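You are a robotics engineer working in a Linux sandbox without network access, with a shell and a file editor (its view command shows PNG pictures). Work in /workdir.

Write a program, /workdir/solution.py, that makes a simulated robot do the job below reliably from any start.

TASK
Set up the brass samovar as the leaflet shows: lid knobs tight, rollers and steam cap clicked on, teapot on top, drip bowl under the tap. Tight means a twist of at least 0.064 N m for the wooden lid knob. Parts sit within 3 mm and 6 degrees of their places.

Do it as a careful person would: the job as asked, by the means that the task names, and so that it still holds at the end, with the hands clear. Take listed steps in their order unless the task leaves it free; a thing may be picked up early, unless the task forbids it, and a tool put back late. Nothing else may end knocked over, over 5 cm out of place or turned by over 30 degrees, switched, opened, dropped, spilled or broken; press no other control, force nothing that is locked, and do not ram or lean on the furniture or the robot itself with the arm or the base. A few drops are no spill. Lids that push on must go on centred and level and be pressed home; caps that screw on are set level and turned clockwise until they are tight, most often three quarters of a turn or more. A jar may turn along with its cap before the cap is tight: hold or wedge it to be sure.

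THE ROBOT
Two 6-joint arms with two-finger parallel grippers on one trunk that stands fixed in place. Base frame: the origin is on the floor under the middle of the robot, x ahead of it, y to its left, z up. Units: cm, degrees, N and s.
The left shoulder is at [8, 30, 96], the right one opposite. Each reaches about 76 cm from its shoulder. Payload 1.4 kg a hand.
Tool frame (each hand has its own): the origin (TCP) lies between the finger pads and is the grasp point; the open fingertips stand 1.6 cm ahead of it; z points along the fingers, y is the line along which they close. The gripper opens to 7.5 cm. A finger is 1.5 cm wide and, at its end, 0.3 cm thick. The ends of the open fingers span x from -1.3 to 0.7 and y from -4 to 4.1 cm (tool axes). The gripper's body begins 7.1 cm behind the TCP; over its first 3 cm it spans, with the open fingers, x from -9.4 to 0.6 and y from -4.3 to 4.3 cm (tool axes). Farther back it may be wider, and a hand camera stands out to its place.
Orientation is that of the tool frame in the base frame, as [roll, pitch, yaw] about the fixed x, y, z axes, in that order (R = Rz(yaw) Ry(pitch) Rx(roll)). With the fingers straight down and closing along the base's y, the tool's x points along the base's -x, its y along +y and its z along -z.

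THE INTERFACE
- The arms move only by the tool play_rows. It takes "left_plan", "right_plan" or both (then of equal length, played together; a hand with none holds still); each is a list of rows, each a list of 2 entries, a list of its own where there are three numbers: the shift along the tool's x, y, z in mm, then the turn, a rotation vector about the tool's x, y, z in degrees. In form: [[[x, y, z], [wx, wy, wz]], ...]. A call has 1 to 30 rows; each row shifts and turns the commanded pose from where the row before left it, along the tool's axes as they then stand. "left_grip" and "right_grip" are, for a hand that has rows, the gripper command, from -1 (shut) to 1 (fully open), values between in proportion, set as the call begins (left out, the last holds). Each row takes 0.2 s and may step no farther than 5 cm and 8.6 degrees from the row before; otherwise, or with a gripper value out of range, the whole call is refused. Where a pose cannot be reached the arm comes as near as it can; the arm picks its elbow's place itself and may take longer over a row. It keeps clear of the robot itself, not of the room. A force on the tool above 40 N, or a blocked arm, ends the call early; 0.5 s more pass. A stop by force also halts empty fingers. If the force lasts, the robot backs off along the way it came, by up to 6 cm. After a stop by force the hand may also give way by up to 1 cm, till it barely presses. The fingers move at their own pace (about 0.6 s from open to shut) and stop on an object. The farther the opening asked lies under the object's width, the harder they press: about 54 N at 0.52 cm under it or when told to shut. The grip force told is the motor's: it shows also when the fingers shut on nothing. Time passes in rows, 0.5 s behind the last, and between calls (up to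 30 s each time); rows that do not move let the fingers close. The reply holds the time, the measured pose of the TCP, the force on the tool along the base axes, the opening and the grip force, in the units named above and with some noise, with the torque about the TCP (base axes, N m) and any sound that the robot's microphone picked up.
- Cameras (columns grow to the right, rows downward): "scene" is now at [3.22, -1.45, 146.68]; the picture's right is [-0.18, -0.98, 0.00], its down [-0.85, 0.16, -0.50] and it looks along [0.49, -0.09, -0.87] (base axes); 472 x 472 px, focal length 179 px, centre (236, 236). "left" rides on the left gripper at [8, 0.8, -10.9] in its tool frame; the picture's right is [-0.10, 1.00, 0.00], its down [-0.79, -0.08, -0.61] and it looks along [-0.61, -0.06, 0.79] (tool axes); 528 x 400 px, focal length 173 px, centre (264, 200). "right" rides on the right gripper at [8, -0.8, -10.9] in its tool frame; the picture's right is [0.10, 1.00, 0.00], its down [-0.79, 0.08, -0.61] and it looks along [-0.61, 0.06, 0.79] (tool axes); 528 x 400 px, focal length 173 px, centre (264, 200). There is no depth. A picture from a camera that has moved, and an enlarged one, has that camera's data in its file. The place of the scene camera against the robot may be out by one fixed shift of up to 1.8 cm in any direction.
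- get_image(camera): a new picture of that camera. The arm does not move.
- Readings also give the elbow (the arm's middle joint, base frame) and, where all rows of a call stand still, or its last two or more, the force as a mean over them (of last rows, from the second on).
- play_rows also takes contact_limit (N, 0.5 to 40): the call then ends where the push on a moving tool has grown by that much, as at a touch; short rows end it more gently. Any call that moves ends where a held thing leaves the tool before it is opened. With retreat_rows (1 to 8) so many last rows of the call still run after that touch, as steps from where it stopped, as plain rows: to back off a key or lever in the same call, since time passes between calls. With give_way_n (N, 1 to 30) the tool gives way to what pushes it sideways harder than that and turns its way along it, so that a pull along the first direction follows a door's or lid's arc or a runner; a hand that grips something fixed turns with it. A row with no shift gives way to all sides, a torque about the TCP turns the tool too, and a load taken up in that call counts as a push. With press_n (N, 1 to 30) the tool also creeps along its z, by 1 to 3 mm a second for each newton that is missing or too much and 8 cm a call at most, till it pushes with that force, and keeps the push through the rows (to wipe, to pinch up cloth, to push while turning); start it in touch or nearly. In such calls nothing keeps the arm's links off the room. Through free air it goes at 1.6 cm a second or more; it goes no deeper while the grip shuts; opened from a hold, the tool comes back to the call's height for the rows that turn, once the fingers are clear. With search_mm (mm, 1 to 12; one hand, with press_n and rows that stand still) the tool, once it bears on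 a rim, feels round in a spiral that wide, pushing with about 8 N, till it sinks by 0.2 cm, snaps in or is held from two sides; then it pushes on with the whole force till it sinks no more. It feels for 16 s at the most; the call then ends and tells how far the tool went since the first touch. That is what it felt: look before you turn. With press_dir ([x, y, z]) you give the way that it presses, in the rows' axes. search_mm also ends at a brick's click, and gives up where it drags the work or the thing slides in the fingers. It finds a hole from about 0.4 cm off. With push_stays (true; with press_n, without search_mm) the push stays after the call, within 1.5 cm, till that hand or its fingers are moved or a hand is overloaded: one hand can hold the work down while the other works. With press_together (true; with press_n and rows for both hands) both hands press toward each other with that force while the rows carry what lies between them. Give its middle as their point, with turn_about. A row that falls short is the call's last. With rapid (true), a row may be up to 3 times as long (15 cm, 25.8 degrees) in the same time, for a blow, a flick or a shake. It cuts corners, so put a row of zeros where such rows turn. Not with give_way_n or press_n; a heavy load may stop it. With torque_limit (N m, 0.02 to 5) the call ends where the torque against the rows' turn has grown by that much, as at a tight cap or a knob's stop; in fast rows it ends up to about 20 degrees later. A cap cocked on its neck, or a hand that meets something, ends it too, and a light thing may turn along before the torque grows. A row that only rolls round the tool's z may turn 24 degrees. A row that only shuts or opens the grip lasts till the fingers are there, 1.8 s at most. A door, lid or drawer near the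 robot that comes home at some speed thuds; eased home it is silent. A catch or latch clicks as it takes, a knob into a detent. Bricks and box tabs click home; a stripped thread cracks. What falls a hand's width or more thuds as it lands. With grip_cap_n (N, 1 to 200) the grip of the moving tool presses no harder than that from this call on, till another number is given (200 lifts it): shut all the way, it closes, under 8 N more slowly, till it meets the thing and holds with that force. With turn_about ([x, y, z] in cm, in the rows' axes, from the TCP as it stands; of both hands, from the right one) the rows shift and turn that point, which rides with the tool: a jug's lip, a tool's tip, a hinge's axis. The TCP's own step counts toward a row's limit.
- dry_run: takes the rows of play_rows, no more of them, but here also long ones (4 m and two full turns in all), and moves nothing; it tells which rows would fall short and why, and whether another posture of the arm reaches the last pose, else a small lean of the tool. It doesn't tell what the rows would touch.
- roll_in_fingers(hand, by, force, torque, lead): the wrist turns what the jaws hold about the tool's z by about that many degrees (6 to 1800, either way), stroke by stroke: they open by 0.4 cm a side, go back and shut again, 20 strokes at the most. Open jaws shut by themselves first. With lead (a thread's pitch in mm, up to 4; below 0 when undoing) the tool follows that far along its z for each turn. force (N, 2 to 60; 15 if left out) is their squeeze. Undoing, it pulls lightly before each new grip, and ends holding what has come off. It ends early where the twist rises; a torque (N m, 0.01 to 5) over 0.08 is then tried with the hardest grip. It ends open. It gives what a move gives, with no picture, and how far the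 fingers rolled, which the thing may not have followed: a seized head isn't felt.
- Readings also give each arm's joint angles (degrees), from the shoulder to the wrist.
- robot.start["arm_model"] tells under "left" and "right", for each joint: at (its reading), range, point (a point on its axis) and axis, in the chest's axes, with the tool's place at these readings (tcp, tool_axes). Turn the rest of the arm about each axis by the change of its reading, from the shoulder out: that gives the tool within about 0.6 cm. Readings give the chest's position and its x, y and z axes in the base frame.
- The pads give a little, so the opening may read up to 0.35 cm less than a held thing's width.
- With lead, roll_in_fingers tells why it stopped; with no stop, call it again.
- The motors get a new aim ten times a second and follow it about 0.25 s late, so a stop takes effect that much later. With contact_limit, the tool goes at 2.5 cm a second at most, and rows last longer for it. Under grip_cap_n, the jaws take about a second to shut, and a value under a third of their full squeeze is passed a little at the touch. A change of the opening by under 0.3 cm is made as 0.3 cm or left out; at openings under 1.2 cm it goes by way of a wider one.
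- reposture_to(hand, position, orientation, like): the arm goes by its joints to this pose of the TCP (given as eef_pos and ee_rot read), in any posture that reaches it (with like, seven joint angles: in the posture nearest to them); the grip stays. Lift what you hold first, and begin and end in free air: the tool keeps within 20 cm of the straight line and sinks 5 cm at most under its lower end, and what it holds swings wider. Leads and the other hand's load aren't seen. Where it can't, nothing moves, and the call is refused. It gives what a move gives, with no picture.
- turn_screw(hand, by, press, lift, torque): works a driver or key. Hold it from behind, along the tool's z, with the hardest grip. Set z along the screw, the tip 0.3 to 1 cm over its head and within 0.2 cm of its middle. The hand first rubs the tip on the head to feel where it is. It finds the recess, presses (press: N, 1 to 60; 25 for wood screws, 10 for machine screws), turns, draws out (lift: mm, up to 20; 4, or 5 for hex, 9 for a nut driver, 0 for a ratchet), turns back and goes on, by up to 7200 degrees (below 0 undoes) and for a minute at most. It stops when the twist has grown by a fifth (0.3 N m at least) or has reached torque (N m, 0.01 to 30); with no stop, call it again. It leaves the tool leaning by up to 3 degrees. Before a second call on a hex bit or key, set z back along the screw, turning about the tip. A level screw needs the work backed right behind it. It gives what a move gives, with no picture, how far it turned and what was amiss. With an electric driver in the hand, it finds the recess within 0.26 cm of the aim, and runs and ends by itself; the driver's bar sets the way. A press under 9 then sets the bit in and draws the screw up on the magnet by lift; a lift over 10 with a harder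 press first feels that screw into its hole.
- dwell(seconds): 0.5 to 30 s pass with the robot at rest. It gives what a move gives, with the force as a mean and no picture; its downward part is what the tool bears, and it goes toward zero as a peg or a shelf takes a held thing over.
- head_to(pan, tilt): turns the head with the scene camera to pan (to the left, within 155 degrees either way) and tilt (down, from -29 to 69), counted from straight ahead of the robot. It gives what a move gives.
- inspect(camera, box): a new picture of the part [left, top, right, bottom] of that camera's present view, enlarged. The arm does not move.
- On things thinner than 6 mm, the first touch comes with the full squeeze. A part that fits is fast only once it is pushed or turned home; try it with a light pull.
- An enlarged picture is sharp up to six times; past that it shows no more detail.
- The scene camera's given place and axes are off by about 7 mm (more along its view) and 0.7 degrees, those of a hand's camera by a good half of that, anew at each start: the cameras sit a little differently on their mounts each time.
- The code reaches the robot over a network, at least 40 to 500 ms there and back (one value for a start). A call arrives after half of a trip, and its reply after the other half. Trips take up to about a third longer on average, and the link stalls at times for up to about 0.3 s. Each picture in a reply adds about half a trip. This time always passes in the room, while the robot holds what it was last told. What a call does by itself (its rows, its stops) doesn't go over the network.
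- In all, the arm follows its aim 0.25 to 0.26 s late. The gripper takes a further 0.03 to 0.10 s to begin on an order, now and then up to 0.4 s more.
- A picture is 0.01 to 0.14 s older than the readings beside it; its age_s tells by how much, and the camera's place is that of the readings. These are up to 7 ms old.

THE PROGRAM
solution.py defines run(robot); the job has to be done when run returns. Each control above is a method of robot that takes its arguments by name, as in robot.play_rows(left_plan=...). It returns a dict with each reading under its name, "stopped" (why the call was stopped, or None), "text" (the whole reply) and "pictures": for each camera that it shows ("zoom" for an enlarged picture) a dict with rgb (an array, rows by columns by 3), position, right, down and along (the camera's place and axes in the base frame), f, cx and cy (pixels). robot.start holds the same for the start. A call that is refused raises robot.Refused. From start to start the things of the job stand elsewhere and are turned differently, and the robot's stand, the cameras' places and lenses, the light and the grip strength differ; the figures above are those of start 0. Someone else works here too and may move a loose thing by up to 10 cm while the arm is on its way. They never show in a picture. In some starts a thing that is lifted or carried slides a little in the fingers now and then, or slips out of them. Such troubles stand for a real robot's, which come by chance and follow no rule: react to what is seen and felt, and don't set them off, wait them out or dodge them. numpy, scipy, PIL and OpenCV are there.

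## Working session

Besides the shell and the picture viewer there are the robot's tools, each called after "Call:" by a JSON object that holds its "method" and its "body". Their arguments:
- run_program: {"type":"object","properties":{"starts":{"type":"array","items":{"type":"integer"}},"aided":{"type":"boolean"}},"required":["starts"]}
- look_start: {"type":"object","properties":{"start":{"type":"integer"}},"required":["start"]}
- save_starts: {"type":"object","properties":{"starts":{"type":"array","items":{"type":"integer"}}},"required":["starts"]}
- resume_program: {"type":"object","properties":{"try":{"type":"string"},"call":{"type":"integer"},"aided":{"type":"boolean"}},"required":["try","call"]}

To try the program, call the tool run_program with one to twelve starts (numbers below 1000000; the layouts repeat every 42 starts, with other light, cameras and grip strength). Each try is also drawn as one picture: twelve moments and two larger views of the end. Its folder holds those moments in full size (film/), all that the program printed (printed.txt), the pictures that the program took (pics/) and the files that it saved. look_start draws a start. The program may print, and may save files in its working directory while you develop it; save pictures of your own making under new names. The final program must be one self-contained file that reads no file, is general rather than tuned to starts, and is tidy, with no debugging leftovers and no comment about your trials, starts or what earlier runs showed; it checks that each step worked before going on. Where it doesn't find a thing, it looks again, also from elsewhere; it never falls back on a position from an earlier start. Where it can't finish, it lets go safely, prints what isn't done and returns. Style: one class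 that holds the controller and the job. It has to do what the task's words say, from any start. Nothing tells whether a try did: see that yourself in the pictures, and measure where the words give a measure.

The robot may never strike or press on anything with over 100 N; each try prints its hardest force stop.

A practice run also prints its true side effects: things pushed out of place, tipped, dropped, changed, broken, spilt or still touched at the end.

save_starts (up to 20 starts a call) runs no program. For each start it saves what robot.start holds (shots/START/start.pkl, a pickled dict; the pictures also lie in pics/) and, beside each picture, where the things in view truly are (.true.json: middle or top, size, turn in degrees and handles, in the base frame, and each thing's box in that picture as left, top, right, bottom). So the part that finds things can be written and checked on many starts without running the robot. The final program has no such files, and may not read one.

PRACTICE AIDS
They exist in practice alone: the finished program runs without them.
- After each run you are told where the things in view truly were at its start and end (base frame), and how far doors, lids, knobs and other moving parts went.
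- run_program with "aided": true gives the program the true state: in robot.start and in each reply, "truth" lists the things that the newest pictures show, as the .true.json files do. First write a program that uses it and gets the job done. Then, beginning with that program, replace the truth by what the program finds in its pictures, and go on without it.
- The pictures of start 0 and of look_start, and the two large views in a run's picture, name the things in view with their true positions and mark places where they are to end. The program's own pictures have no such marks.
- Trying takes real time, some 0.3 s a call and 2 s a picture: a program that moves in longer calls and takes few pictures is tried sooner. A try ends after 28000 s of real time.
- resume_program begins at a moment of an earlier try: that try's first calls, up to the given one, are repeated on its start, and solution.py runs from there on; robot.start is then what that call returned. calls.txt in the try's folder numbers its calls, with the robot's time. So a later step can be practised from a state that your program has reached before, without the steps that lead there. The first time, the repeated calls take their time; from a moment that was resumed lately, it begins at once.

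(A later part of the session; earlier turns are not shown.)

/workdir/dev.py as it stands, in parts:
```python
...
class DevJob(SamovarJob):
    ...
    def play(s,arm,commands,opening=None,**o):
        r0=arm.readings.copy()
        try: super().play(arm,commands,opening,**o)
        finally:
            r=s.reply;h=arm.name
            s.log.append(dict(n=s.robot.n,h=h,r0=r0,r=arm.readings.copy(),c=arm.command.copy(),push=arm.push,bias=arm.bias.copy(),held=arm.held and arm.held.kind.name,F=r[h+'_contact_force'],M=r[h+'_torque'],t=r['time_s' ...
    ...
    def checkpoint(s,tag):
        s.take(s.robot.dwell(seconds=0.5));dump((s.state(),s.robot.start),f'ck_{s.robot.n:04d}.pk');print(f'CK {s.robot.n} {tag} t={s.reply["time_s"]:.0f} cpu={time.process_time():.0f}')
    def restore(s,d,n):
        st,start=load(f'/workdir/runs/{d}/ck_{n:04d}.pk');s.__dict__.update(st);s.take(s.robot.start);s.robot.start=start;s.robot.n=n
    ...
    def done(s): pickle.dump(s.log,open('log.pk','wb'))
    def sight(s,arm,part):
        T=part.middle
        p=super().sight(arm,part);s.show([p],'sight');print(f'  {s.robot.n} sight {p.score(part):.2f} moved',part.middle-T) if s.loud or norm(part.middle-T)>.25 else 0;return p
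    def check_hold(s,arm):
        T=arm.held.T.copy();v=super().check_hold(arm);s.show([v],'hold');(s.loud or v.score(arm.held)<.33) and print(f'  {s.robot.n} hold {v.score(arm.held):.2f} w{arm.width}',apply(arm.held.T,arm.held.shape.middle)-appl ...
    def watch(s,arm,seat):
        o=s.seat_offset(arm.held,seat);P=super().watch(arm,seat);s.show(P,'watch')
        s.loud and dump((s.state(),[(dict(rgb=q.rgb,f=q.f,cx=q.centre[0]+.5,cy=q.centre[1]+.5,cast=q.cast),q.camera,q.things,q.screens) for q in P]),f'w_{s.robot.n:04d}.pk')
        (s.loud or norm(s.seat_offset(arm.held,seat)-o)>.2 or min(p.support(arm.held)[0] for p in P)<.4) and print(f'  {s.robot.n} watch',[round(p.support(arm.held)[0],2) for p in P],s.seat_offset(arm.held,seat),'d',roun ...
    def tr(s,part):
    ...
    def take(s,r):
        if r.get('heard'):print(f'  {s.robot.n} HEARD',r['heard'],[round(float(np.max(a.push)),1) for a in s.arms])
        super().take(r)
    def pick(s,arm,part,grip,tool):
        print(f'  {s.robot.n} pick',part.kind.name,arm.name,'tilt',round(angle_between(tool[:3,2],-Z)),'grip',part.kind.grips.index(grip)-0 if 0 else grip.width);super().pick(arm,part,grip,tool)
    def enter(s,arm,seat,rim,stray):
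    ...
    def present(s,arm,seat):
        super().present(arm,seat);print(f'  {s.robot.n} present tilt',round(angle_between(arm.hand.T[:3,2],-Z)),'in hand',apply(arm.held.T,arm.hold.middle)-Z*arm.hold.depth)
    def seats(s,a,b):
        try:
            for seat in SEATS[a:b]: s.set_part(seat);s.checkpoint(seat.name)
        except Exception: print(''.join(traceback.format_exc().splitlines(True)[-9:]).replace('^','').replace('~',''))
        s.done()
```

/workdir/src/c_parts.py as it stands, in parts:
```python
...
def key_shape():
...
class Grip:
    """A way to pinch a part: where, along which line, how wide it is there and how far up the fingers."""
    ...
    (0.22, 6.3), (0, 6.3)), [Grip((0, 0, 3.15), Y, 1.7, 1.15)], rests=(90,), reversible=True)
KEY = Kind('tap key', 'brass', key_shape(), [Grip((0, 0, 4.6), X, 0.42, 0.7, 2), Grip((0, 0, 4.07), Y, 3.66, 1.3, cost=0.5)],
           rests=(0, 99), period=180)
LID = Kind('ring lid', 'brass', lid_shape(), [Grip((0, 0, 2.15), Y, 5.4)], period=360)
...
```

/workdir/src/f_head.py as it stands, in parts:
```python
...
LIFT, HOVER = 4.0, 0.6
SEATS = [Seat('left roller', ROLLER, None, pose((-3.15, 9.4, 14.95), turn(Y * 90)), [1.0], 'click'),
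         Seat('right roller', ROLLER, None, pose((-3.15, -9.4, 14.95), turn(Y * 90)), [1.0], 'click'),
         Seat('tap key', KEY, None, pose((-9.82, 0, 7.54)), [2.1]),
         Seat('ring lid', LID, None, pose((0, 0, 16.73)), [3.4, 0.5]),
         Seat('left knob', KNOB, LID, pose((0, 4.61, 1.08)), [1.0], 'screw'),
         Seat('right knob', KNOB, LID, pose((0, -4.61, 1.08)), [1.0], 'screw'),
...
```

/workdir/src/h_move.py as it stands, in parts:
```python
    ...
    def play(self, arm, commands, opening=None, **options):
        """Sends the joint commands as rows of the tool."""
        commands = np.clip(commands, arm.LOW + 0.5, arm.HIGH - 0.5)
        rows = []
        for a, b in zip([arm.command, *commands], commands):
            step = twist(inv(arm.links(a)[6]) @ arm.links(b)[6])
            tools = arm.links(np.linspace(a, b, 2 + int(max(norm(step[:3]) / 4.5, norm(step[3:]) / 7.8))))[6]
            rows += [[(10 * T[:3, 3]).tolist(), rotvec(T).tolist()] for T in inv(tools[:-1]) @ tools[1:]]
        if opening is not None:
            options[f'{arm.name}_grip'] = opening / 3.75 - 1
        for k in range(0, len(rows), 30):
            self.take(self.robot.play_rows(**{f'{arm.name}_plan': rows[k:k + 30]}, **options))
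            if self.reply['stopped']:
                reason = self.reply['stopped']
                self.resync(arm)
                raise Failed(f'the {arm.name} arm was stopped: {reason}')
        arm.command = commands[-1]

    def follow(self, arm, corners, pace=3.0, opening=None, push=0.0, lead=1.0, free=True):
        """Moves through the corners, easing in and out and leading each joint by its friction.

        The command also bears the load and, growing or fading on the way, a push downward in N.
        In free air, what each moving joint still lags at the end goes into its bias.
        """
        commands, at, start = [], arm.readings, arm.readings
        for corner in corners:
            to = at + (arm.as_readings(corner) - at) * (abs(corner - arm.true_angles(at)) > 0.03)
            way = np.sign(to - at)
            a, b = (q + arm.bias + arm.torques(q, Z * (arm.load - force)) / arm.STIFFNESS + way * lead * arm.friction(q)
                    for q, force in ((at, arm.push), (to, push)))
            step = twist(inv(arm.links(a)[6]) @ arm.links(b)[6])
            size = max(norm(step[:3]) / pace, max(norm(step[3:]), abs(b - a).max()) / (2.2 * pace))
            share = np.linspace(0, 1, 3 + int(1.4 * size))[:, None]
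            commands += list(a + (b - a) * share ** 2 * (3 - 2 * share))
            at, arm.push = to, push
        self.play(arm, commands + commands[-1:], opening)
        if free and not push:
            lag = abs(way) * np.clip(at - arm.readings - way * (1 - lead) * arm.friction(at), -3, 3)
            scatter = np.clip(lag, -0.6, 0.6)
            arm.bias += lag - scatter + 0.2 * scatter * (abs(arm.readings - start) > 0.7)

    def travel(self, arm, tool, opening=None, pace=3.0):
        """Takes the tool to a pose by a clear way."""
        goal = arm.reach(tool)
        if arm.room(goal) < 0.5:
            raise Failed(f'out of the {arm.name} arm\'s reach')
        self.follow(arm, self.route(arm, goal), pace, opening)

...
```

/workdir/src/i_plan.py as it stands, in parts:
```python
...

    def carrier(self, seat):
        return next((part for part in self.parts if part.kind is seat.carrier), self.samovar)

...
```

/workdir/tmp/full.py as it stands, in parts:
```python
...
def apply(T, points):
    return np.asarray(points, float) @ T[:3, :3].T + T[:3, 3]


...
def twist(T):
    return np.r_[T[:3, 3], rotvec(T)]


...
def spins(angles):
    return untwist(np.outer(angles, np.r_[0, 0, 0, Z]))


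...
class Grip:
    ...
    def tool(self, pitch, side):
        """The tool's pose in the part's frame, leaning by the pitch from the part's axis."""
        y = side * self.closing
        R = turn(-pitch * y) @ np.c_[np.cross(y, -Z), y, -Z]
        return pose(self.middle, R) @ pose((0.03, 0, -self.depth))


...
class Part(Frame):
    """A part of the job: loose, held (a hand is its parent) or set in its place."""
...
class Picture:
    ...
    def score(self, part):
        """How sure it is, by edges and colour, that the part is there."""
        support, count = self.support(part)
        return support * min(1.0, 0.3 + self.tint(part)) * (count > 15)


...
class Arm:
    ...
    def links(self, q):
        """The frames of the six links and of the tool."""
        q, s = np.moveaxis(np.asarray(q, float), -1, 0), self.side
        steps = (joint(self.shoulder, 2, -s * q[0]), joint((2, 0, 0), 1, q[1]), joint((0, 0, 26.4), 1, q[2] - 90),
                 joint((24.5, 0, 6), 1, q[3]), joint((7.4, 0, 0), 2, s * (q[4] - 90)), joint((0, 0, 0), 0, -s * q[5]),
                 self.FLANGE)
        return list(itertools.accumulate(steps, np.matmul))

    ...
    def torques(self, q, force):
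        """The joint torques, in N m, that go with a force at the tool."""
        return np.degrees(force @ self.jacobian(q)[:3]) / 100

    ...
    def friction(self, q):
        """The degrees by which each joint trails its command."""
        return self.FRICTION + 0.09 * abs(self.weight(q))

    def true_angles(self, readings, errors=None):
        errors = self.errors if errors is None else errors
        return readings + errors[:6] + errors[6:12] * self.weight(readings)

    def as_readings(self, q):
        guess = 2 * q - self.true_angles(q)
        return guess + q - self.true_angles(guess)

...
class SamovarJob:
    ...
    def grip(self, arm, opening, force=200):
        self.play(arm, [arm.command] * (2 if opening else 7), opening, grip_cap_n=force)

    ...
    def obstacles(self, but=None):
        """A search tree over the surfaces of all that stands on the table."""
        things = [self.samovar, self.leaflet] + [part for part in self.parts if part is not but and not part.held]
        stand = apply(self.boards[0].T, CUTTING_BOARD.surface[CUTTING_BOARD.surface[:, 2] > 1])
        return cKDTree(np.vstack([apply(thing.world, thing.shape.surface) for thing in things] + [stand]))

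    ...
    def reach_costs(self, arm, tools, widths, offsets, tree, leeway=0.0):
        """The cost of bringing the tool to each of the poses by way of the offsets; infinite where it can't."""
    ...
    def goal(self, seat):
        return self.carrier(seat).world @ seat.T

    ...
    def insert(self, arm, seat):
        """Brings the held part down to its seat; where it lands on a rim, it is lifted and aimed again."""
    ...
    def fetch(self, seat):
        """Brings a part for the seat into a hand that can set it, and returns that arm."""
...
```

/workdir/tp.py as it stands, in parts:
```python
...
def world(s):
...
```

View /workdir/tmp/a.png

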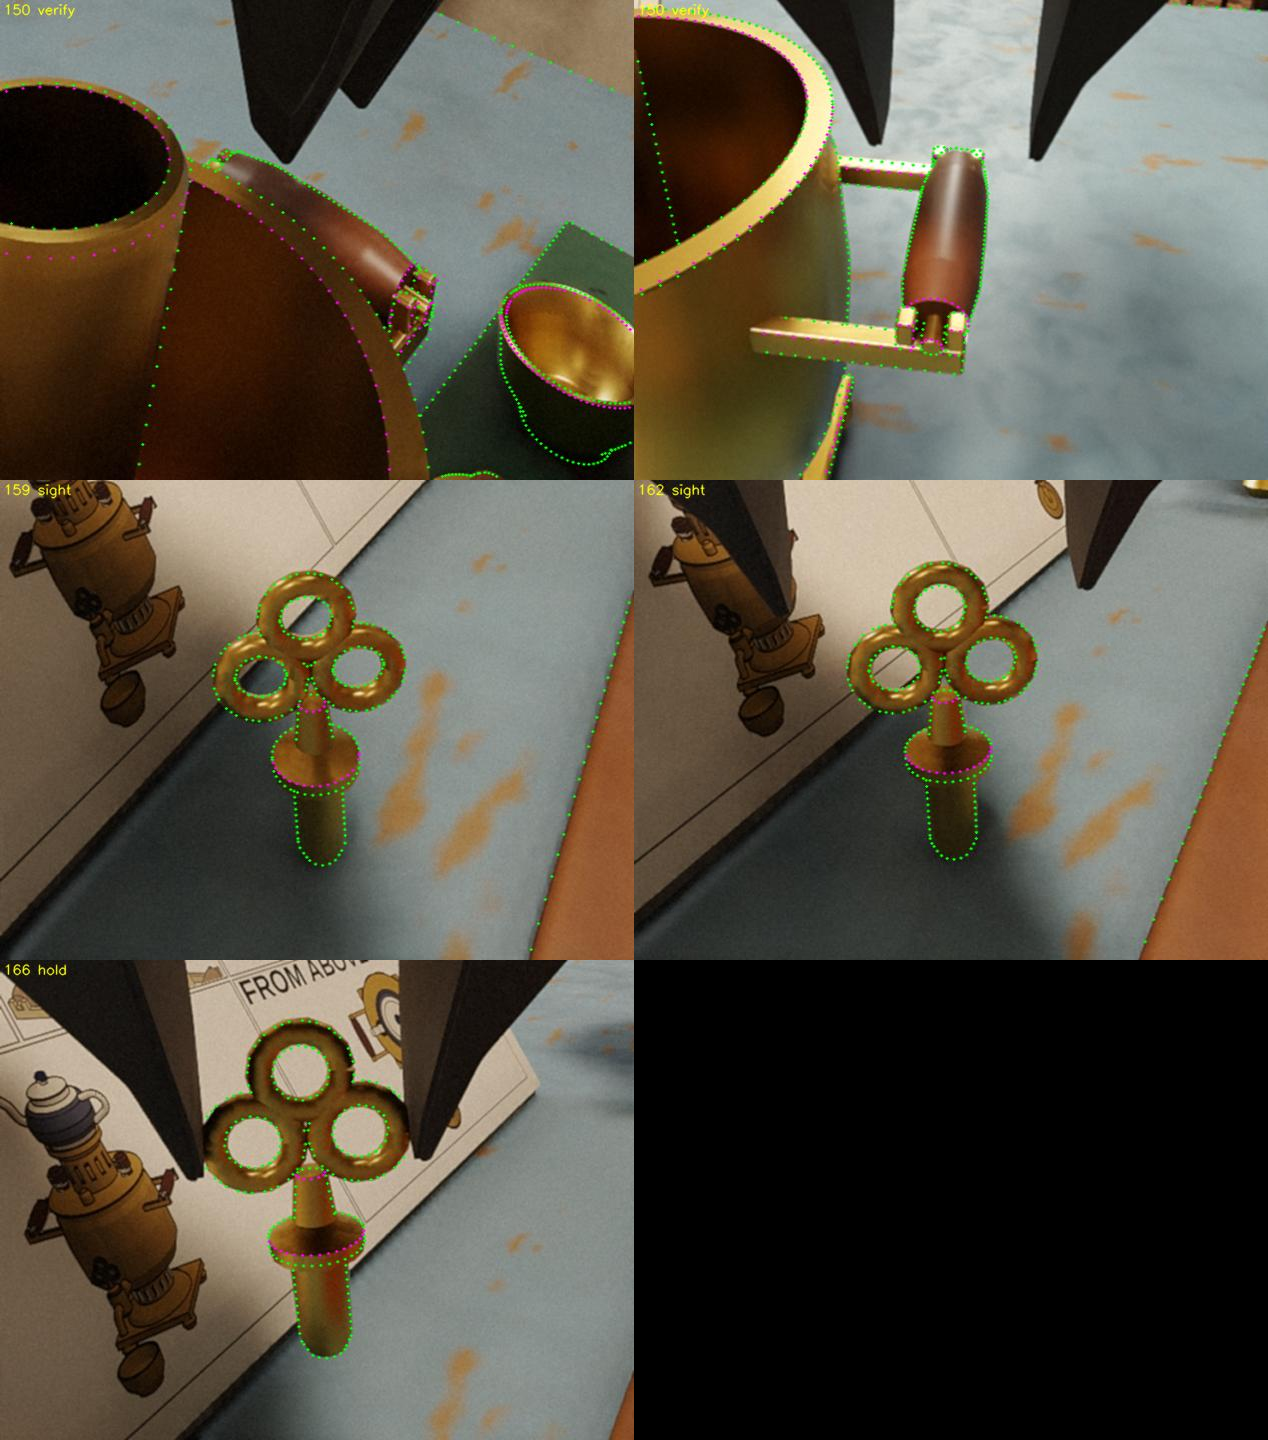

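```bash
cd /workdir && python3 - <<'E'
p='src/c_parts.py';s=open(p).read()
s=s.replace("""key_shape(), [Grip((0, 0, 4.6), X, 0.42, 0.7, 2), Grip((0, 0, 4.07), Y, 3.66, 1.3, cost=0.5)],
           rests""","""key_shape(), [Grip((0, 0, 4.6), X, 0.42, 0.6, 2), Grip((0, 0, 4.07), Y, 3.66, 0.4, cost=0.7),
                                              Grip((0, 0, 4.07), Y, 3.66, 1.25, cost=2)], rests""")
open(p,'w').write(s)
p='dev.py';s=open(p).read()
s=s.replace("print(f'  {s.robot.n} sight {p.score(part):.2f} moved',part.middle-T)","print(f'  {s.robot.n} sight {p.score(part):.2f} moved',part.middle-T,s.tr(part)[-22:])").replace("if s.loud or norm(part.middle-T)>.25 else 0","if 1 else 0")
s=s.replace("apply(arm.held.T,arm.held.shape.middle)-apply(T,arm.held.shape.middle),rotvec","apply(arm.held.T,arm.hold.middle)-Z*arm.hold.depth,rotvec").replace("(s.loud or v.score(arm.held)<.33) and print","print")
s=s.replace("'grip',part.kind.grips.index(grip)-0 if 0 else grip.width)","'grip',grip.width,grip.depth)")
open(p,'w').write(s)
E
cat > solution.py <<'E'
import sys;sys.path.insert(0,'/workdir')
from dev import *
def run(robot):
    J=DevJob(robot);J.restore('018_start0',151)
    J.seats(2,4)
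E
python3 -c "import dv"
```

```text
(no output)
```

Call:
{"method": "resume_program", "body": {"try": "018_start0", "call": 151, "aided": true}}

```text
start 0: the program ran to its end; ended at 479 s after 113 calls; force stops 0; side effects: none; picture: runs/019_start0/film.png
truly, at the start (base frame, cm): brass charcoal samovar middle [53.0, -8.0, 84.3], turned -90.0 degrees; brass ring lid middle [50.0, 13.3, 76.2], turned 20.0 degrees; brass tap key middle [62.8, 25.3, 77.0], turned -145.0 degrees; flue cap middle [53.9, -28.4, 76.2], turned 178.0 degrees; brass crown middle [42.7, -30.0, 78.0], turned 178.0 degrees; little blue teapot middle [46.1, -52.2, 77.5], turned -25.0 degrees; little teapot lid middle [37.2, -19.4, 75.9], turned -63.0 degrees; brass drip bowl middle [53.6, -36.2, 76.5], turned 178.0 degrees; wooden lid knob middle [54.7, 30.2, 76.2], turned 116.0 degrees; wooden handle roller middle [43.7, 24.7, 75.8], turned 90.0 degrees; wooden lid knob middle [35.8, 32.0, 75.2], turned -167.0 degrees; wooden handle roller middle [53.5, 24.7, 75.8], turned 90.0 degrees; small steam cap middle [50.0, -23.1, 75.7], turned 178.0 degrees; striped cutting board middle [48.5, 19.5, 75.3], turned 0.0 degrees; dark green enamel board middle [47.9, -34.8, 74.5], turned 178.0 degrees
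truly, at the end (base frame, cm): brass charcoal samovar middle [53.0, -8.0, 84.3], turned -90.0 degrees; brass ring lid middle [56.3, -7.9, 91.8], turned -90.0 degrees; brass tap key middle [46.6, -8.1, 84.6], turned -91.0 degrees; flue cap middle [53.9, -28.4, 76.2], turned 178.0 degrees; brass crown middle [42.7, -30.0, 78.0], turned 178.0 degrees; little blue teapot middle [46.1, -52.2, 77.5], turned -25.0 degrees; little teapot lid middle [37.2, -19.4, 75.9], turned -63.0 degrees; brass drip bowl middle [53.6, -36.2, 76.5], turned 178.0 degrees; wooden handle roller middle [56.4, 1.4, 89.0], turned 90.0 degrees; wooden handle roller middle [56.4, -17.4, 89.0], turned -90.0 degrees; striped cutting board middle [48.5, 19.5, 75.3], turned 0.0 degrees; samovar leaflet middle [76.4, 20.0, 87.3], turned -90.0 degrees; dark green enamel board middle [47.9, -34.8, 74.5], turned 178.0 degrees
truly, parts that move: noodle machine crank turns from 0 (shut) to 360 (open) degrees: 0 at the start, 0 to 0 on the way, 0 at the end
  156 pick tap key left tilt 37 grip 3.66 0.4
  159 sight 0.51 moved [-0.06 -0.04  0.01] 0 err [-0.  -0.1  0.2]
  161 sight 0.52 moved [ 0.   -0.    0.01] 0 err [-0.  -0.2  0.2]
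  167 hold 0.61 w3.53 [-0.02 -0.    0.05] [-1.9  0.7  0.8]
  171 hold 0.40 w3.53 [ 0.03  0.   -0.03] [-0.2 -0.9 -0. ]
  176 watch [0.37, 0.46] [-0.13 -0.07  3.24] d 0.04 rot 2.2 true [-10.   -0.1  13.7] y-91 t1 err [-0.  -0.   0.1]
  176 present tilt 37 in hand [0.01 0.01 0.04]
  179 watch [0.31, 0.49] [-0.22 -0.01  2.55] d 0.25 rot 0.7 true [-10.   0.  13.] y-90 t1 err [-0.  -0.   0.1]
  184 watch [0.31, 0.49] [ 0.13 -0.03  2.74] d 0.13 rot 1.6 true [-9.7  0.  13.2] y-90 t0 err [-0.  -0.1  0.1]
  187 watch [0.3, 0.48] [ 0.24 -0.09  2.77] d 0.11 rot 1.0 true [-9.7 -0.1 13.3] y-91 t0 err [ 0.1 -0.   0.1]
  192 enter 2.1 True [0.02 0.07 1.05] F [-1.8, 1.7, 0.4] rot 2.3 bias [-0.1 -0.1 -0.6  0.2 -0.  -0. ]
  196 watch [0.27, 0.36] [-0.03  0.03  0.13] d 0.18 rot 3.6 true [-9.9  0.  10.6] y-91 t0 err [ 0.1 -0.   0.1]
  201 verify [0.34, 0.41] [-0.02 -0.1   0.12] [0.15 1.2 ] true [-9.8 -0.1 10.6] y-91 t0 err [0.  0.  0.1]
CK 202 tap key t=371 cpu=12
  208 pick ring lid right tilt 50 grip 5.4 1.1
  211 sight 0.47 moved [ 0.03 -0.11 -0.03] 0 err [ 0.1 -0.2  0.1]
  213 sight 0.48 moved [-0.01  0.08 -0.06] 0 err [ 0.1 -0.1  0.1]
  219 hold 0.49 w5.29 [-0.32  0.02  0.  ] [-0.7 -0.3 -0.6]
  223 hold 0.41 w5.29 [-0.3   0.01 -0.11] [-0.1 -2.9  0.2]
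  228 watch [0.42, 0.35] [-0.52  0.36  3.73] d 0.08 rot 0.6 true [-0.5  0.4 21.6] y-90 t1 err [-0.  -0.   0.1]
  228 present tilt 49 in hand [-0.27  0.   -0.  ]
  233 watch [0.41, 0.36] [0.28 0.22 4.27] d 0.09 rot 0.3 true [ 0.2  0.3 22.2] y-90 t0 err [ 0.1 -0.1  0. ]
  240 watch [0.44, 0.36] [ 0.01 -0.01  3.98] d 0.07 rot 0.4 true [ 0.   0.  21.9] y-91 t1 err [ 0. -0.  0.]
  241 enter 3.4 True [-0.02  0.1   2.32] F [0.5, -0.1, -1.2] rot 1.8 bias [-0.  -1.7  0.8 -1.5  0.5  0.1]
  244 watch [0.38, 0.38] [-0.04 -0.02  1.24] d 0.16 rot 0.4 true [-0.1  0.  19.1] y-90 t1 err [ 0.1 -0.   0.1]
  249 watch [0.37, 0.45] [-0.02  0.08  0.69] d 0.13 rot 0.6 true [-0.1  0.1 18.5] y-90 t0 err [ 0.1 -0.   0.1]
  254 enter 0.5 True [ 0.04  0.01 -0.12] F [-2.3, -1.2, -2.4] rot 0.6 bias [-0.  -1.7  0.7 -1.5  0.5  0.1]
  258 watch [0.39, 0.44] [-0.05  0.06 -0.16] d 0.1 rot 0.4 true [-0.1  0.1 17.8] y-90 t0 err [ 0.1 -0.  -0. ]
  263 verify [0.42, 0.48] [-0.02  0.06 -0.12] [0.14 0.5 ] true [-0.1  0.1 17.8] y-90 t0 err [ 0.1 -0.   0. ]
CK 264 ring lid t=479 cpu=25
```

```bash
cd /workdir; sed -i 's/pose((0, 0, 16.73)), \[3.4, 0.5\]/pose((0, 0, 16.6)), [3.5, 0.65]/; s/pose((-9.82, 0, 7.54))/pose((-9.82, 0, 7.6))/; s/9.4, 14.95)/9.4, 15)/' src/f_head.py
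cat > t6.py <<'E'
from tp import *
for s in range(0,20,2):
    J=world(s);out=f'{s} {J.samovar.T[:2,3].round()}'
    J.parts=[]
    for seat in SEATS[:4]:
        p=Part(seat.kind,J.goal(seat));p.set=True;J.parts.append(p)
    for seat in SEATS[4:6]:
        tree=J.obstacles();g=KNOB.grips[0];out+=' |'
        for arm in J.arms:
            out+=' '+arm.name[0]+':'
            for pitch in (10,20,30,40,50,60):
                tools=J.goal(seat)@spins(np.arange(0,360,5))@g.tool(pitch,1)
                ok=np.isfinite(J.reach_costs(arm,tools,np.full(len(tools),g.opening),[],tree))
                best=run=0
                for o in np.r_[ok,ok]: run=run+1 if o else 0;best=max(best,run)
                out+=f'{5*best:4d}'
        p=Part(seat.kind,J.goal(seat));p.set=True;J.parts.append(p)
    print(out)
E
python3 t6.py
```

```text
0 [56. -8.] | l:   0   0   0  65 100 110 r:   0   0  25  45  50  55 | l:   0   0   0   0   0  20 r:   0   0 100 110 110 110
2 [ 56. -10.] | l:   0   0   0  55  95 105 r:   0   0  35  50  50  55 | l:   0   0   0   0   0  20 r:   0  75 110 115 110 115
4 [ 45. -12.] | l:   0   0 100 130 130 135 r: 160 185  85  75  70  65 | l:   0   0   0  25  25  25 r: 130 215 140 135 125 120
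6 [51. -8.] | l:   0   0  65 110 115 120 r:   0  45  60  60  60  60 | l:   0   0   0   5  15  30 r:   0 140 120 120 115 115
8 [52. -3.] | l:   0   0 100 120 120 120 r:   0   0  40  45  50  50 | l:   0   0   0  25  30  40 r:   0 105 115 120 120 120
10 [58. -9.] | l:   0   0   0  20  85 100 r:   0   0   0  40  45  50 | l:   0   0   0   0   0  15 r:   0   0  90 105 105 110
12 [56. -7.] | l:   0   0   0  75 105 110 r:   0   0  25  50  50  55 | l:   0   0   0   0   0  20 r:   0   0  95 105 105 110
14 [ 51. -14.] | l:   0   0   0  70 100 110 r:   0 120  70  65  60  60 | l:   0   0   0   0   5  20 r:  90 170 130 130 120 120
16 [42. -8.] | l:   0 135 145 145 140 140 r: 160 180  90  70  65  60 | l:   0   0  50  55  35  35 r: 125 215 145 140 130 125
18 [53. -3.] | l:   0   0  90 115 115 120 r:   0   0  25  40  45  50 | l:   0   0   0  20  30  35 r:   0  55 110 115 115 115
```

```bash
cd /workdir && python3 - <<'E'
p='src/h_move.py';s=open(p).read()
i=s.index("    def follow(");j=s.index("    def travel(")
s=s[:i]+'''    def drive(self, arm, path, opening=None, push=0.0, lead=1.0, **options):
        """Runs along a path of readings, one to a row, leading each joint that moves by its friction.

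        The command also bears the load and, growing or fading over the first rows, a push downward in N.
        """
        ways = np.sign(np.diff(path, axis=0).round(4))
        pushes = np.interp(np.arange(len(path)), (0, 3), (arm.push, push))
        commands = [q + arm.bias + arm.torques(q, Z * (arm.load - force)) / arm.STIFFNESS + way * lead * arm.friction(q)
                    for q, force, way in zip(path, pushes, np.vstack([ways[:1], ways]))]
        arm.push = push
        self.play(arm, commands + commands[-1:], opening, **options)
        return ways[-1]

    def follow(self, arm, corners, pace=3.0, opening=None, push=0.0, lead=1.0, free=True):
        """Moves through the corners, easing in and out. In free air, what the joints lag goes into their bias."""
        path = [arm.readings]
        for corner in corners:
            a = path[-1]
            b = a + (arm.as_readings(corner) - a) * (abs(corner - arm.true_angles(a)) > 0.03)
            step = twist(inv(arm.links(a)[6]) @ arm.links(b)[6])
            size = max(norm(step[:3]) / pace, max(norm(step[3:]), abs(b - a).max()) / (2.2 * pace))
            share = np.linspace(0, 1, 4 + int(1.4 * size))[1:, None]
            path += list(a + (b - a) * share ** 2 * (3 - 2 * share))
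        way = self.drive(arm, np.array(path), opening, push, lead)
        if free and not push:
            lag = abs(way) * np.clip(b - arm.readings - way * (1 - lead) * arm.friction(b), -3, 3)
            scatter = np.clip(lag, -0.6, 0.6)
            arm.bias += lag - scatter + 0.2 * scatter * (abs(arm.readings - path[0]) > 0.7)

'''+s[j:]
s=s.replace("""        commands = np.clip(commands, arm.LOW + 0.5, arm.HIGH - 0.5)
        rows = []
""","""        commands, rows = np.clip(commands, arm.LOW + 0.5, arm.HIGH - 0.5), []
""")
open(p,'w').write(s)
p='src/i_plan.py';s=open(p).read()
s=s.replace("    def carrier(self, seat):",'''    def stroke(self, arm, part):
        """The widest clear turn of a gripping tool about a knob, clockwise: its poses in the knob's frame."""
        grip, tree, best = part.kind.grips[0], self.obstacles(but=part), (0, [])
        for pitch in range(10, 60, 5):
            holds = spins(np.arange(720, 0, -5)) @ grip.tool(pitch, 1)
            costs = self.reach_costs(arm, part.world @ holds[:72], np.full(72, grip.opening), [2 * Z], tree)
            for clear, run in itertools.groupby(range(144), lambda k: costs[k % 72] < 1.6):
                run = list(run)[:25]
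                best = max(best, (clear * (len(run) - pitch / 5 + 12), holds[run]), key=first)
        return best

    def carrier(self, seat):''')
open(p,'w').write(s)
p='dev.py';s=open(p).read()
s=s.replace("s.tr(part)[-22:]) if 1 else 0","s.tr(part)[-22:]) if s.loud or norm(part.middle-T)>.25 else 0").replace("print(f'  {s.robot.n} hold {v","(s.loud or v.score(arm.held)<.3) and print(f'  {s.robot.n} hold {v").replace("for p in P)<.4)","for p in P)<.25)")
s+='''    def true(s,name):
        T=s.robot.truth;T=T['things'] if isinstance(T,dict) else T
        return [(t['centre'],t['yaw'],t['tilt'],*[(k,t[k]) for k in t if k not in('name','centre','yaw','tilt','size','box','foot_top_z')]) for t in T if name in t['name'] and t['centre'][2]>85]
'''
open(p,'w').write(s)
E
cat > solution.py <<'E'
import sys;sys.path.insert(0,'/workdir')
from dev import *
def run(robot):
    J=DevJob(robot);J.restore('019_start0',264);seat=SEATS[4]
    try:
        for a in J.arms:
            r=a.readings.copy();T=a.links(a.command)[6]
            J.take(J.robot.reposture_to(hand=a.name,position=T[:3,3].tolist(),like=np.insert(a.command,2,0).tolist(),orientation=Rotation.from_matrix(T[:3,:3]).as_euler('xyz',degrees=True).tolist()));print('repost',a.readings-r,a.bias);a.bias[:]=0
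        arm=J.fetch(seat);J.present(arm,seat);J.loud=True;J.insert(arm,seat);J.checkpoint('on stud')
        print(J.true('knob'),J.true('ring lid'))
    except Exception: traceback.print_exc(file=sys.stdout)
    J.done()
E
python3 -c "import dv"
```

```text
(no output)
```

Call:
{"method": "resume_program", "body": {"try": "019_start0", "call": 264, "aided": true}}

```text
start 0: the program ran to its end; ended at 571 s after 48 calls; force stops 0; side effects: samovar knob2 is still touched; picture: runs/020_start0/film.png
truly, at the start (base frame, cm): brass charcoal samovar middle [53.0, -8.0, 84.3], turned -90.0 degrees; brass ring lid middle [50.0, 13.3, 76.2], turned 20.0 degrees; brass tap key middle [62.8, 25.3, 77.0], turned -145.0 degrees; flue cap middle [53.9, -28.4, 76.2], turned 178.0 degrees; brass crown middle [42.7, -30.0, 78.0], turned 178.0 degrees; little blue teapot middle [46.1, -52.2, 77.5], turned -25.0 degrees; little teapot lid middle [37.2, -19.4, 75.9], turned -63.0 degrees; brass drip bowl middle [53.6, -36.2, 76.5], turned 178.0 degrees; wooden lid knob middle [54.7, 30.2, 76.2], turned 116.0 degrees; wooden handle roller middle [43.7, 24.7, 75.8], turned 90.0 degrees; wooden lid knob middle [35.8, 32.0, 75.2], turned -167.0 degrees; wooden handle roller middle [53.5, 24.7, 75.8], turned 90.0 degrees; small steam cap middle [50.0, -23.1, 75.7], turned 178.0 degrees; striped cutting board middle [48.5, 19.5, 75.3], turned 0.0 degrees; dark green enamel board middle [47.9, -34.8, 74.5], turned 178.0 degrees
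truly, at the end (base frame, cm): brass charcoal samovar middle [53.0, -8.0, 84.3], turned -90.0 degrees; brass ring lid middle [56.5, -8.0, 91.8], turned -91.0 degrees; brass tap key middle [46.6, -8.1, 84.6], turned -91.0 degrees; flue cap middle [53.9, -28.4, 76.2], turned 178.0 degrees; brass crown middle [42.7, -30.0, 78.0], turned 178.0 degrees; little blue teapot middle [46.1, -52.2, 77.5], turned -25.0 degrees; little teapot lid middle [37.2, -19.4, 75.9], turned -63.0 degrees; brass drip bowl middle [53.6, -36.2, 76.5], turned 178.0 degrees; wooden handle roller middle [56.4, 1.4, 89.0], turned 90.0 degrees; wooden lid knob middle [56.5, -3.4, 93.2], turned 49.0 degrees; wooden handle roller middle [56.4, -17.4, 89.0], turned -90.0 degrees; small steam cap middle [50.0, -23.1, 75.7], turned 178.0 degrees; striped cutting board middle [48.5, 19.5, 75.3], turned 0.0 degrees; samovar leaflet middle [76.4, 20.0, 87.3], turned -90.0 degrees; dark green enamel board middle [47.9, -34.8, 74.5], turned 178.0 degrees
truly, parts that move: noodle machine crank turns from 0 (shut) to 360 (open) degrees: 0 at the start, 0 to 0 on the way, 0 at the end
repost [-0.06  0.08 -0.22 -0.01 -0.01 -0.02] [-0.06  0.05 -0.5   0.25 -0.12 -0.06]
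repost [-0.06 -0.4   1.72 -0.87 -0.01 -0.01] [-0.   -1.68  2.09 -1.47  0.51  0.11]
  271 pick lid knob left tilt 45 grip 2.15 1.1
  275 sight 0.62 moved [-0.08 -0.27 -0.02] 0 err [-0.1 -0.3  0.1]
  289 watch [0.62, 0.58] [ 0.03 -0.49  2.48] d 0.4 rot 6.2 true [-0.1  4.3 21.3] y50 t6 err [0.  0.  0.1]
  289 present tilt 51 in hand [-0.07  0.02  0.15]
  292 watch [0.62, 0.68] [0.16 0.05 1.6 ] d 0.25 rot 0.6 true [ 0.1  4.7 20.5] y50 t1 err [-0.  0.  0.]
  296 watch [0.61, 0.63] [-0.11 -0.17  1.71] d 0.2 rot 0.7 true [-0.2  4.5 20.6] y49 t1 err [0. 0. 0.]
  300 watch [0.62, 0.66] [0.14 0.01 1.69] d 0.06 rot 1.0 true [ 0.1  4.7 20.6] y49 t2 err [-0.1 -0.  -0. ]
  306 enter 1.0 True [ 0.2  -0.13  0.15] F [-4.1, 2.2, 3.7] rot 0.8 bias [-0.  -0.1 -0.1 -0.1  0.1 -0. ]
  311 watch [0.53, 0.59] [-0.02 -0.01  0.27] d 0.26 rot 0.8 true [ 0.1  4.6 19.2] y49 t0 err [ 0. -0. -0.]
CK 312 on stud t=571 cpu=8
[([56.5, -3.4, 93.2], 49.0, 0)] [([56.5, -8.0, 91.8], -91.0, 0)]
```

```bash
cd /workdir && wc -l src/*.py dev.py dv.py solution.py && cat solution.py && cat dev.py
```

```text
  120 src/a_geom.py
  135 src/b_shape.py
  159 src/c_parts.py
  273 src/d_fit.py
  166 src/e_arm.py
   46 src/f_head.py
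  126 src/g_see.py
  128 src/h_move.py
  143 src/i_plan.py
  117 src/j_look.py
  231 src/k_job.py
   85 dev.py
   64 dv.py
   12 solution.py
 1805 total
import sys;sys.path.insert(0,'/workdir')
from dev import *
def run(robot):
    J=DevJob(robot);J.restore('019_start0',264);seat=SEATS[4]
    try:
        for a in J.arms:
            r=a.readings.copy();T=a.links(a.command)[6]
            J.take(J.robot.reposture_to(hand=a.name,position=T[:3,3].tolist(),like=np.insert(a.command,2,0).tolist(),orientation=Rotation.from_matrix(T[:3,:3]).as_euler('xyz',degrees=True).tolist()));print('repost',a.readings-r,a.bias);a.bias[:]=0
        arm=J.fetch(seat);J.present(arm,seat);J.loud=True;J.insert(arm,seat);J.checkpoint('on stud')
        print(J.true('knob'),J.true('ring lid'))
    except Exception: traceback.print_exc(file=sys.stdout)
    J.done()
"""dev harness: logs calls, pictures and checkpoints; loaded by solution.py while developing"""
import sys;sys.path.insert(0,'/workdir')
from dv import *
import dv,traceback,io
class Spy:
    def __init__(s,robot,n=0): s.r=robot;s.n=n;s.start=robot.start;s.Refused=robot.Refused;s.truth=None
    def __getattr__(s,k):
        f=getattr(s.r,k)
        def g(**kw):
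            s.n+=1;r=f(**kw);s.last=r
            if 'truth' in r: s.truth=r['truth']
            return r
        return g
class Pk(pickle.Pickler):
    def persistent_id(s,o):
        for k in ('SAMOVAR','CUTTING_BOARD','GREEN_BOARD','TABLE','LEAFLET','PALM','FOREARM','WRIST'):
            if o is getattr(dv,k):return k
        if isinstance(o,Kind):return f'KINDS[{KINDS.index(o)}]'
        if isinstance(o,Seat):return f'SEATS[{SEATS.index(o)}]'
        if isinstance(o,Grip):return [f'KINDS[{i}].grips[{k.grips.index(o)}]' for i,k in enumerate(KINDS) if o in k.grips][0]
        if isinstance(o,Shape):return ([f'KINDS[{i}].shape' for i,k in enumerate(KINDS) if k.shape is o]+[f'FINGERS[{i}]' for i in(0,1) if FINGERS[i] is o])[0]
class Un(pickle.Unpickler):
    def persistent_load(s,k): return eval(k,vars(dv))
def dump(o,f): Pk(open(f,'wb')).dump(o)
def load(f): return Un(open(f,'rb')).load()
class DevJob(SamovarJob):
    loud=False
    def __init__(s,robot):
        super().__init__(Spy(robot));s.log=[]
    def play(s,arm,commands,opening=None,**o):
        r0=arm.readings.copy()
        try: super().play(arm,commands,opening,**o)
        finally:
            r=s.reply;h=arm.name
            s.log.append(dict(n=s.robot.n,h=h,r0=r0,r=arm.readings.copy(),c=arm.command.copy(),push=arm.push,bias=arm.bias.copy(),held=arm.held and arm.held.kind.name,F=r[h+'_contact_force'],M=r[h+'_torque'],t=r['time_s'],w=arm.width,raw=np.delete(r[h+'_joint angles'],2),chest=r['chest position']))
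    def state(s): return {k:v for k,v in s.__dict__.items() if k not in('robot','log','scene','reply')}
    def checkpoint(s,tag):
        s.take(s.robot.dwell(seconds=0.5));dump((s.state(),s.robot.start),f'ck_{s.robot.n:04d}.pk');print(f'CK {s.robot.n} {tag} t={s.reply["time_s"]:.0f} cpu={time.process_time():.0f}')
    def restore(s,d,n):
        st,start=load(f'/workdir/runs/{d}/ck_{n:04d}.pk');s.__dict__.update(st);s.take(s.robot.start);s.robot.start=start;s.robot.n=n
    def show(s,pics,tag):
        ims=[overlay(p,min(1.2,640/p.size[0]),f'{s.robot.n} {tag}',p.camera is not s.head) for p in pics]
        sheet(ims,3,f'v{s.robot.n:04d}_{tag}.jpg')
    def done(s): pickle.dump(s.log,open('log.pk','wb'))
    def sight(s,arm,part):
        T=part.middle
        p=super().sight(arm,part);s.show([p],'sight');print(f'  {s.robot.n} sight {p.score(part):.2f} moved',part.middle-T,s.tr(part)[-22:]) if s.loud or norm(part.middle-T)>.25 else 0;return p
    def check_hold(s,arm):
        T=arm.held.T.copy();v=super().check_hold(arm);s.show([v],'hold');(s.loud or v.score(arm.held)<.3) and print(f'  {s.robot.n} hold {v.score(arm.held):.2f} w{arm.width}',apply(arm.held.T,arm.hold.middle)-Z*arm.hold.depth,rotvec(arm.held.T@inv(T)).round(1));return v
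    def watch(s,arm,seat):
        o=s.seat_offset(arm.held,seat);P=super().watch(arm,seat);s.show(P,'watch')
        s.loud and dump((s.state(),[(dict(rgb=q.rgb,f=q.f,cx=q.centre[0]+.5,cy=q.centre[1]+.5,cast=q.cast),q.camera,q.things,q.screens) for q in P]),f'w_{s.robot.n:04d}.pk')
        (s.loud or norm(s.seat_offset(arm.held,seat)-o)>.2 or min(p.support(arm.held)[0] for p in P)<.25) and print(f'  {s.robot.n} watch',[round(p.support(arm.held)[0],2) for p in P],s.seat_offset(arm.held,seat),'d',round(norm(s.seat_offset(arm.held,seat)-o),2),'rot',round(s.misfit(arm.held,seat)[1],1),s.tr(arm.held));return P
    def tr(s,part):
        T=s.robot.truth
        if not T:return ''
        T=T['things'] if isinstance(T,dict) else T
        S=[t for t in T if 'charcoal' in t['name']];c=[t for t in T if NAMES.get(t['name']) is part.kind]
        if S:s.S=upright(S[0]['centre'],S[0]['yaw']+90)@pose((3.4,0,-10.3))
        if not c or not hasattr(s,'S'):return ''
        m=apply(inv(s.samovar.T),part.middle);t=min(c,key=lambda t:norm(apply(inv(s.S),t['centre'])-m))
        return f"true {apply(inv(s.S),t['centre'])} y{t['yaw']:.0f} t{t['tilt']} err {(m-apply(inv(s.S),t['centre'])).round(1)}"
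    def feel(s,arm,seat,tag=''):
        r=s.reply;print(f'  {s.robot.n} {tag}',s.seat_offset(arm.held,seat),'F',r[arm.name+'_contact_force'],'rot',round(s.misfit(arm.held,seat)[1],1),'bias',arm.bias.round(1))
    def take(s,r):
        if r.get('heard'):print(f'  {s.robot.n} HEARD',r['heard'],[round(float(np.max(a.push)),1) for a in s.arms])
        super().take(r)
    def pick(s,arm,part,grip,tool):
        print(f'  {s.robot.n} pick',part.kind.name,arm.name,'tilt',round(angle_between(tool[:3,2],-Z)),'grip',grip.width,grip.depth);super().pick(arm,part,grip,tool)
    def enter(s,arm,seat,rim,stray):
        ok=super().enter(arm,seat,rim,stray);s.feel(arm,seat,f'enter {rim} {ok}');return ok
    def verify(s,part,seat):
        P=super().verify(part,seat);s.show(P,'verify');print(f'  {s.robot.n} verify',[round(p.support(part)[0],2) for p in P],s.seat_offset(part,seat),np.round(s.misfit(part,seat),2),s.tr(part));return P
    def holds_fast(s,arm):
        r=super().holds_fast(arm);print(f'  {s.robot.n} pull rise {r:.2f}');return r
    def present(s,arm,seat):
        super().present(arm,seat);print(f'  {s.robot.n} present tilt',round(angle_between(arm.hand.T[:3,2],-Z)),'in hand',apply(arm.held.T,arm.hold.middle)-Z*arm.hold.depth)
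    def seats(s,a,b):
        try:
            for seat in SEATS[a:b]: s.set_part(seat);s.checkpoint(seat.name)
        except Exception: print(''.join(traceback.format_exc().splitlines(True)[-9:]).replace('^','').replace('~',''))
        s.done()
    def true(s,name):
        T=s.robot.truth;T=T['things'] if isinstance(T,dict) else T
        return [(t['centre'],t['yaw'],t['tilt'],*[(k,t[k]) for k in t if k not in('name','centre','yaw','tilt','size','box','foot_top_z')]) for t in T if name in t['name'] and t['centre'][2]>85]
```

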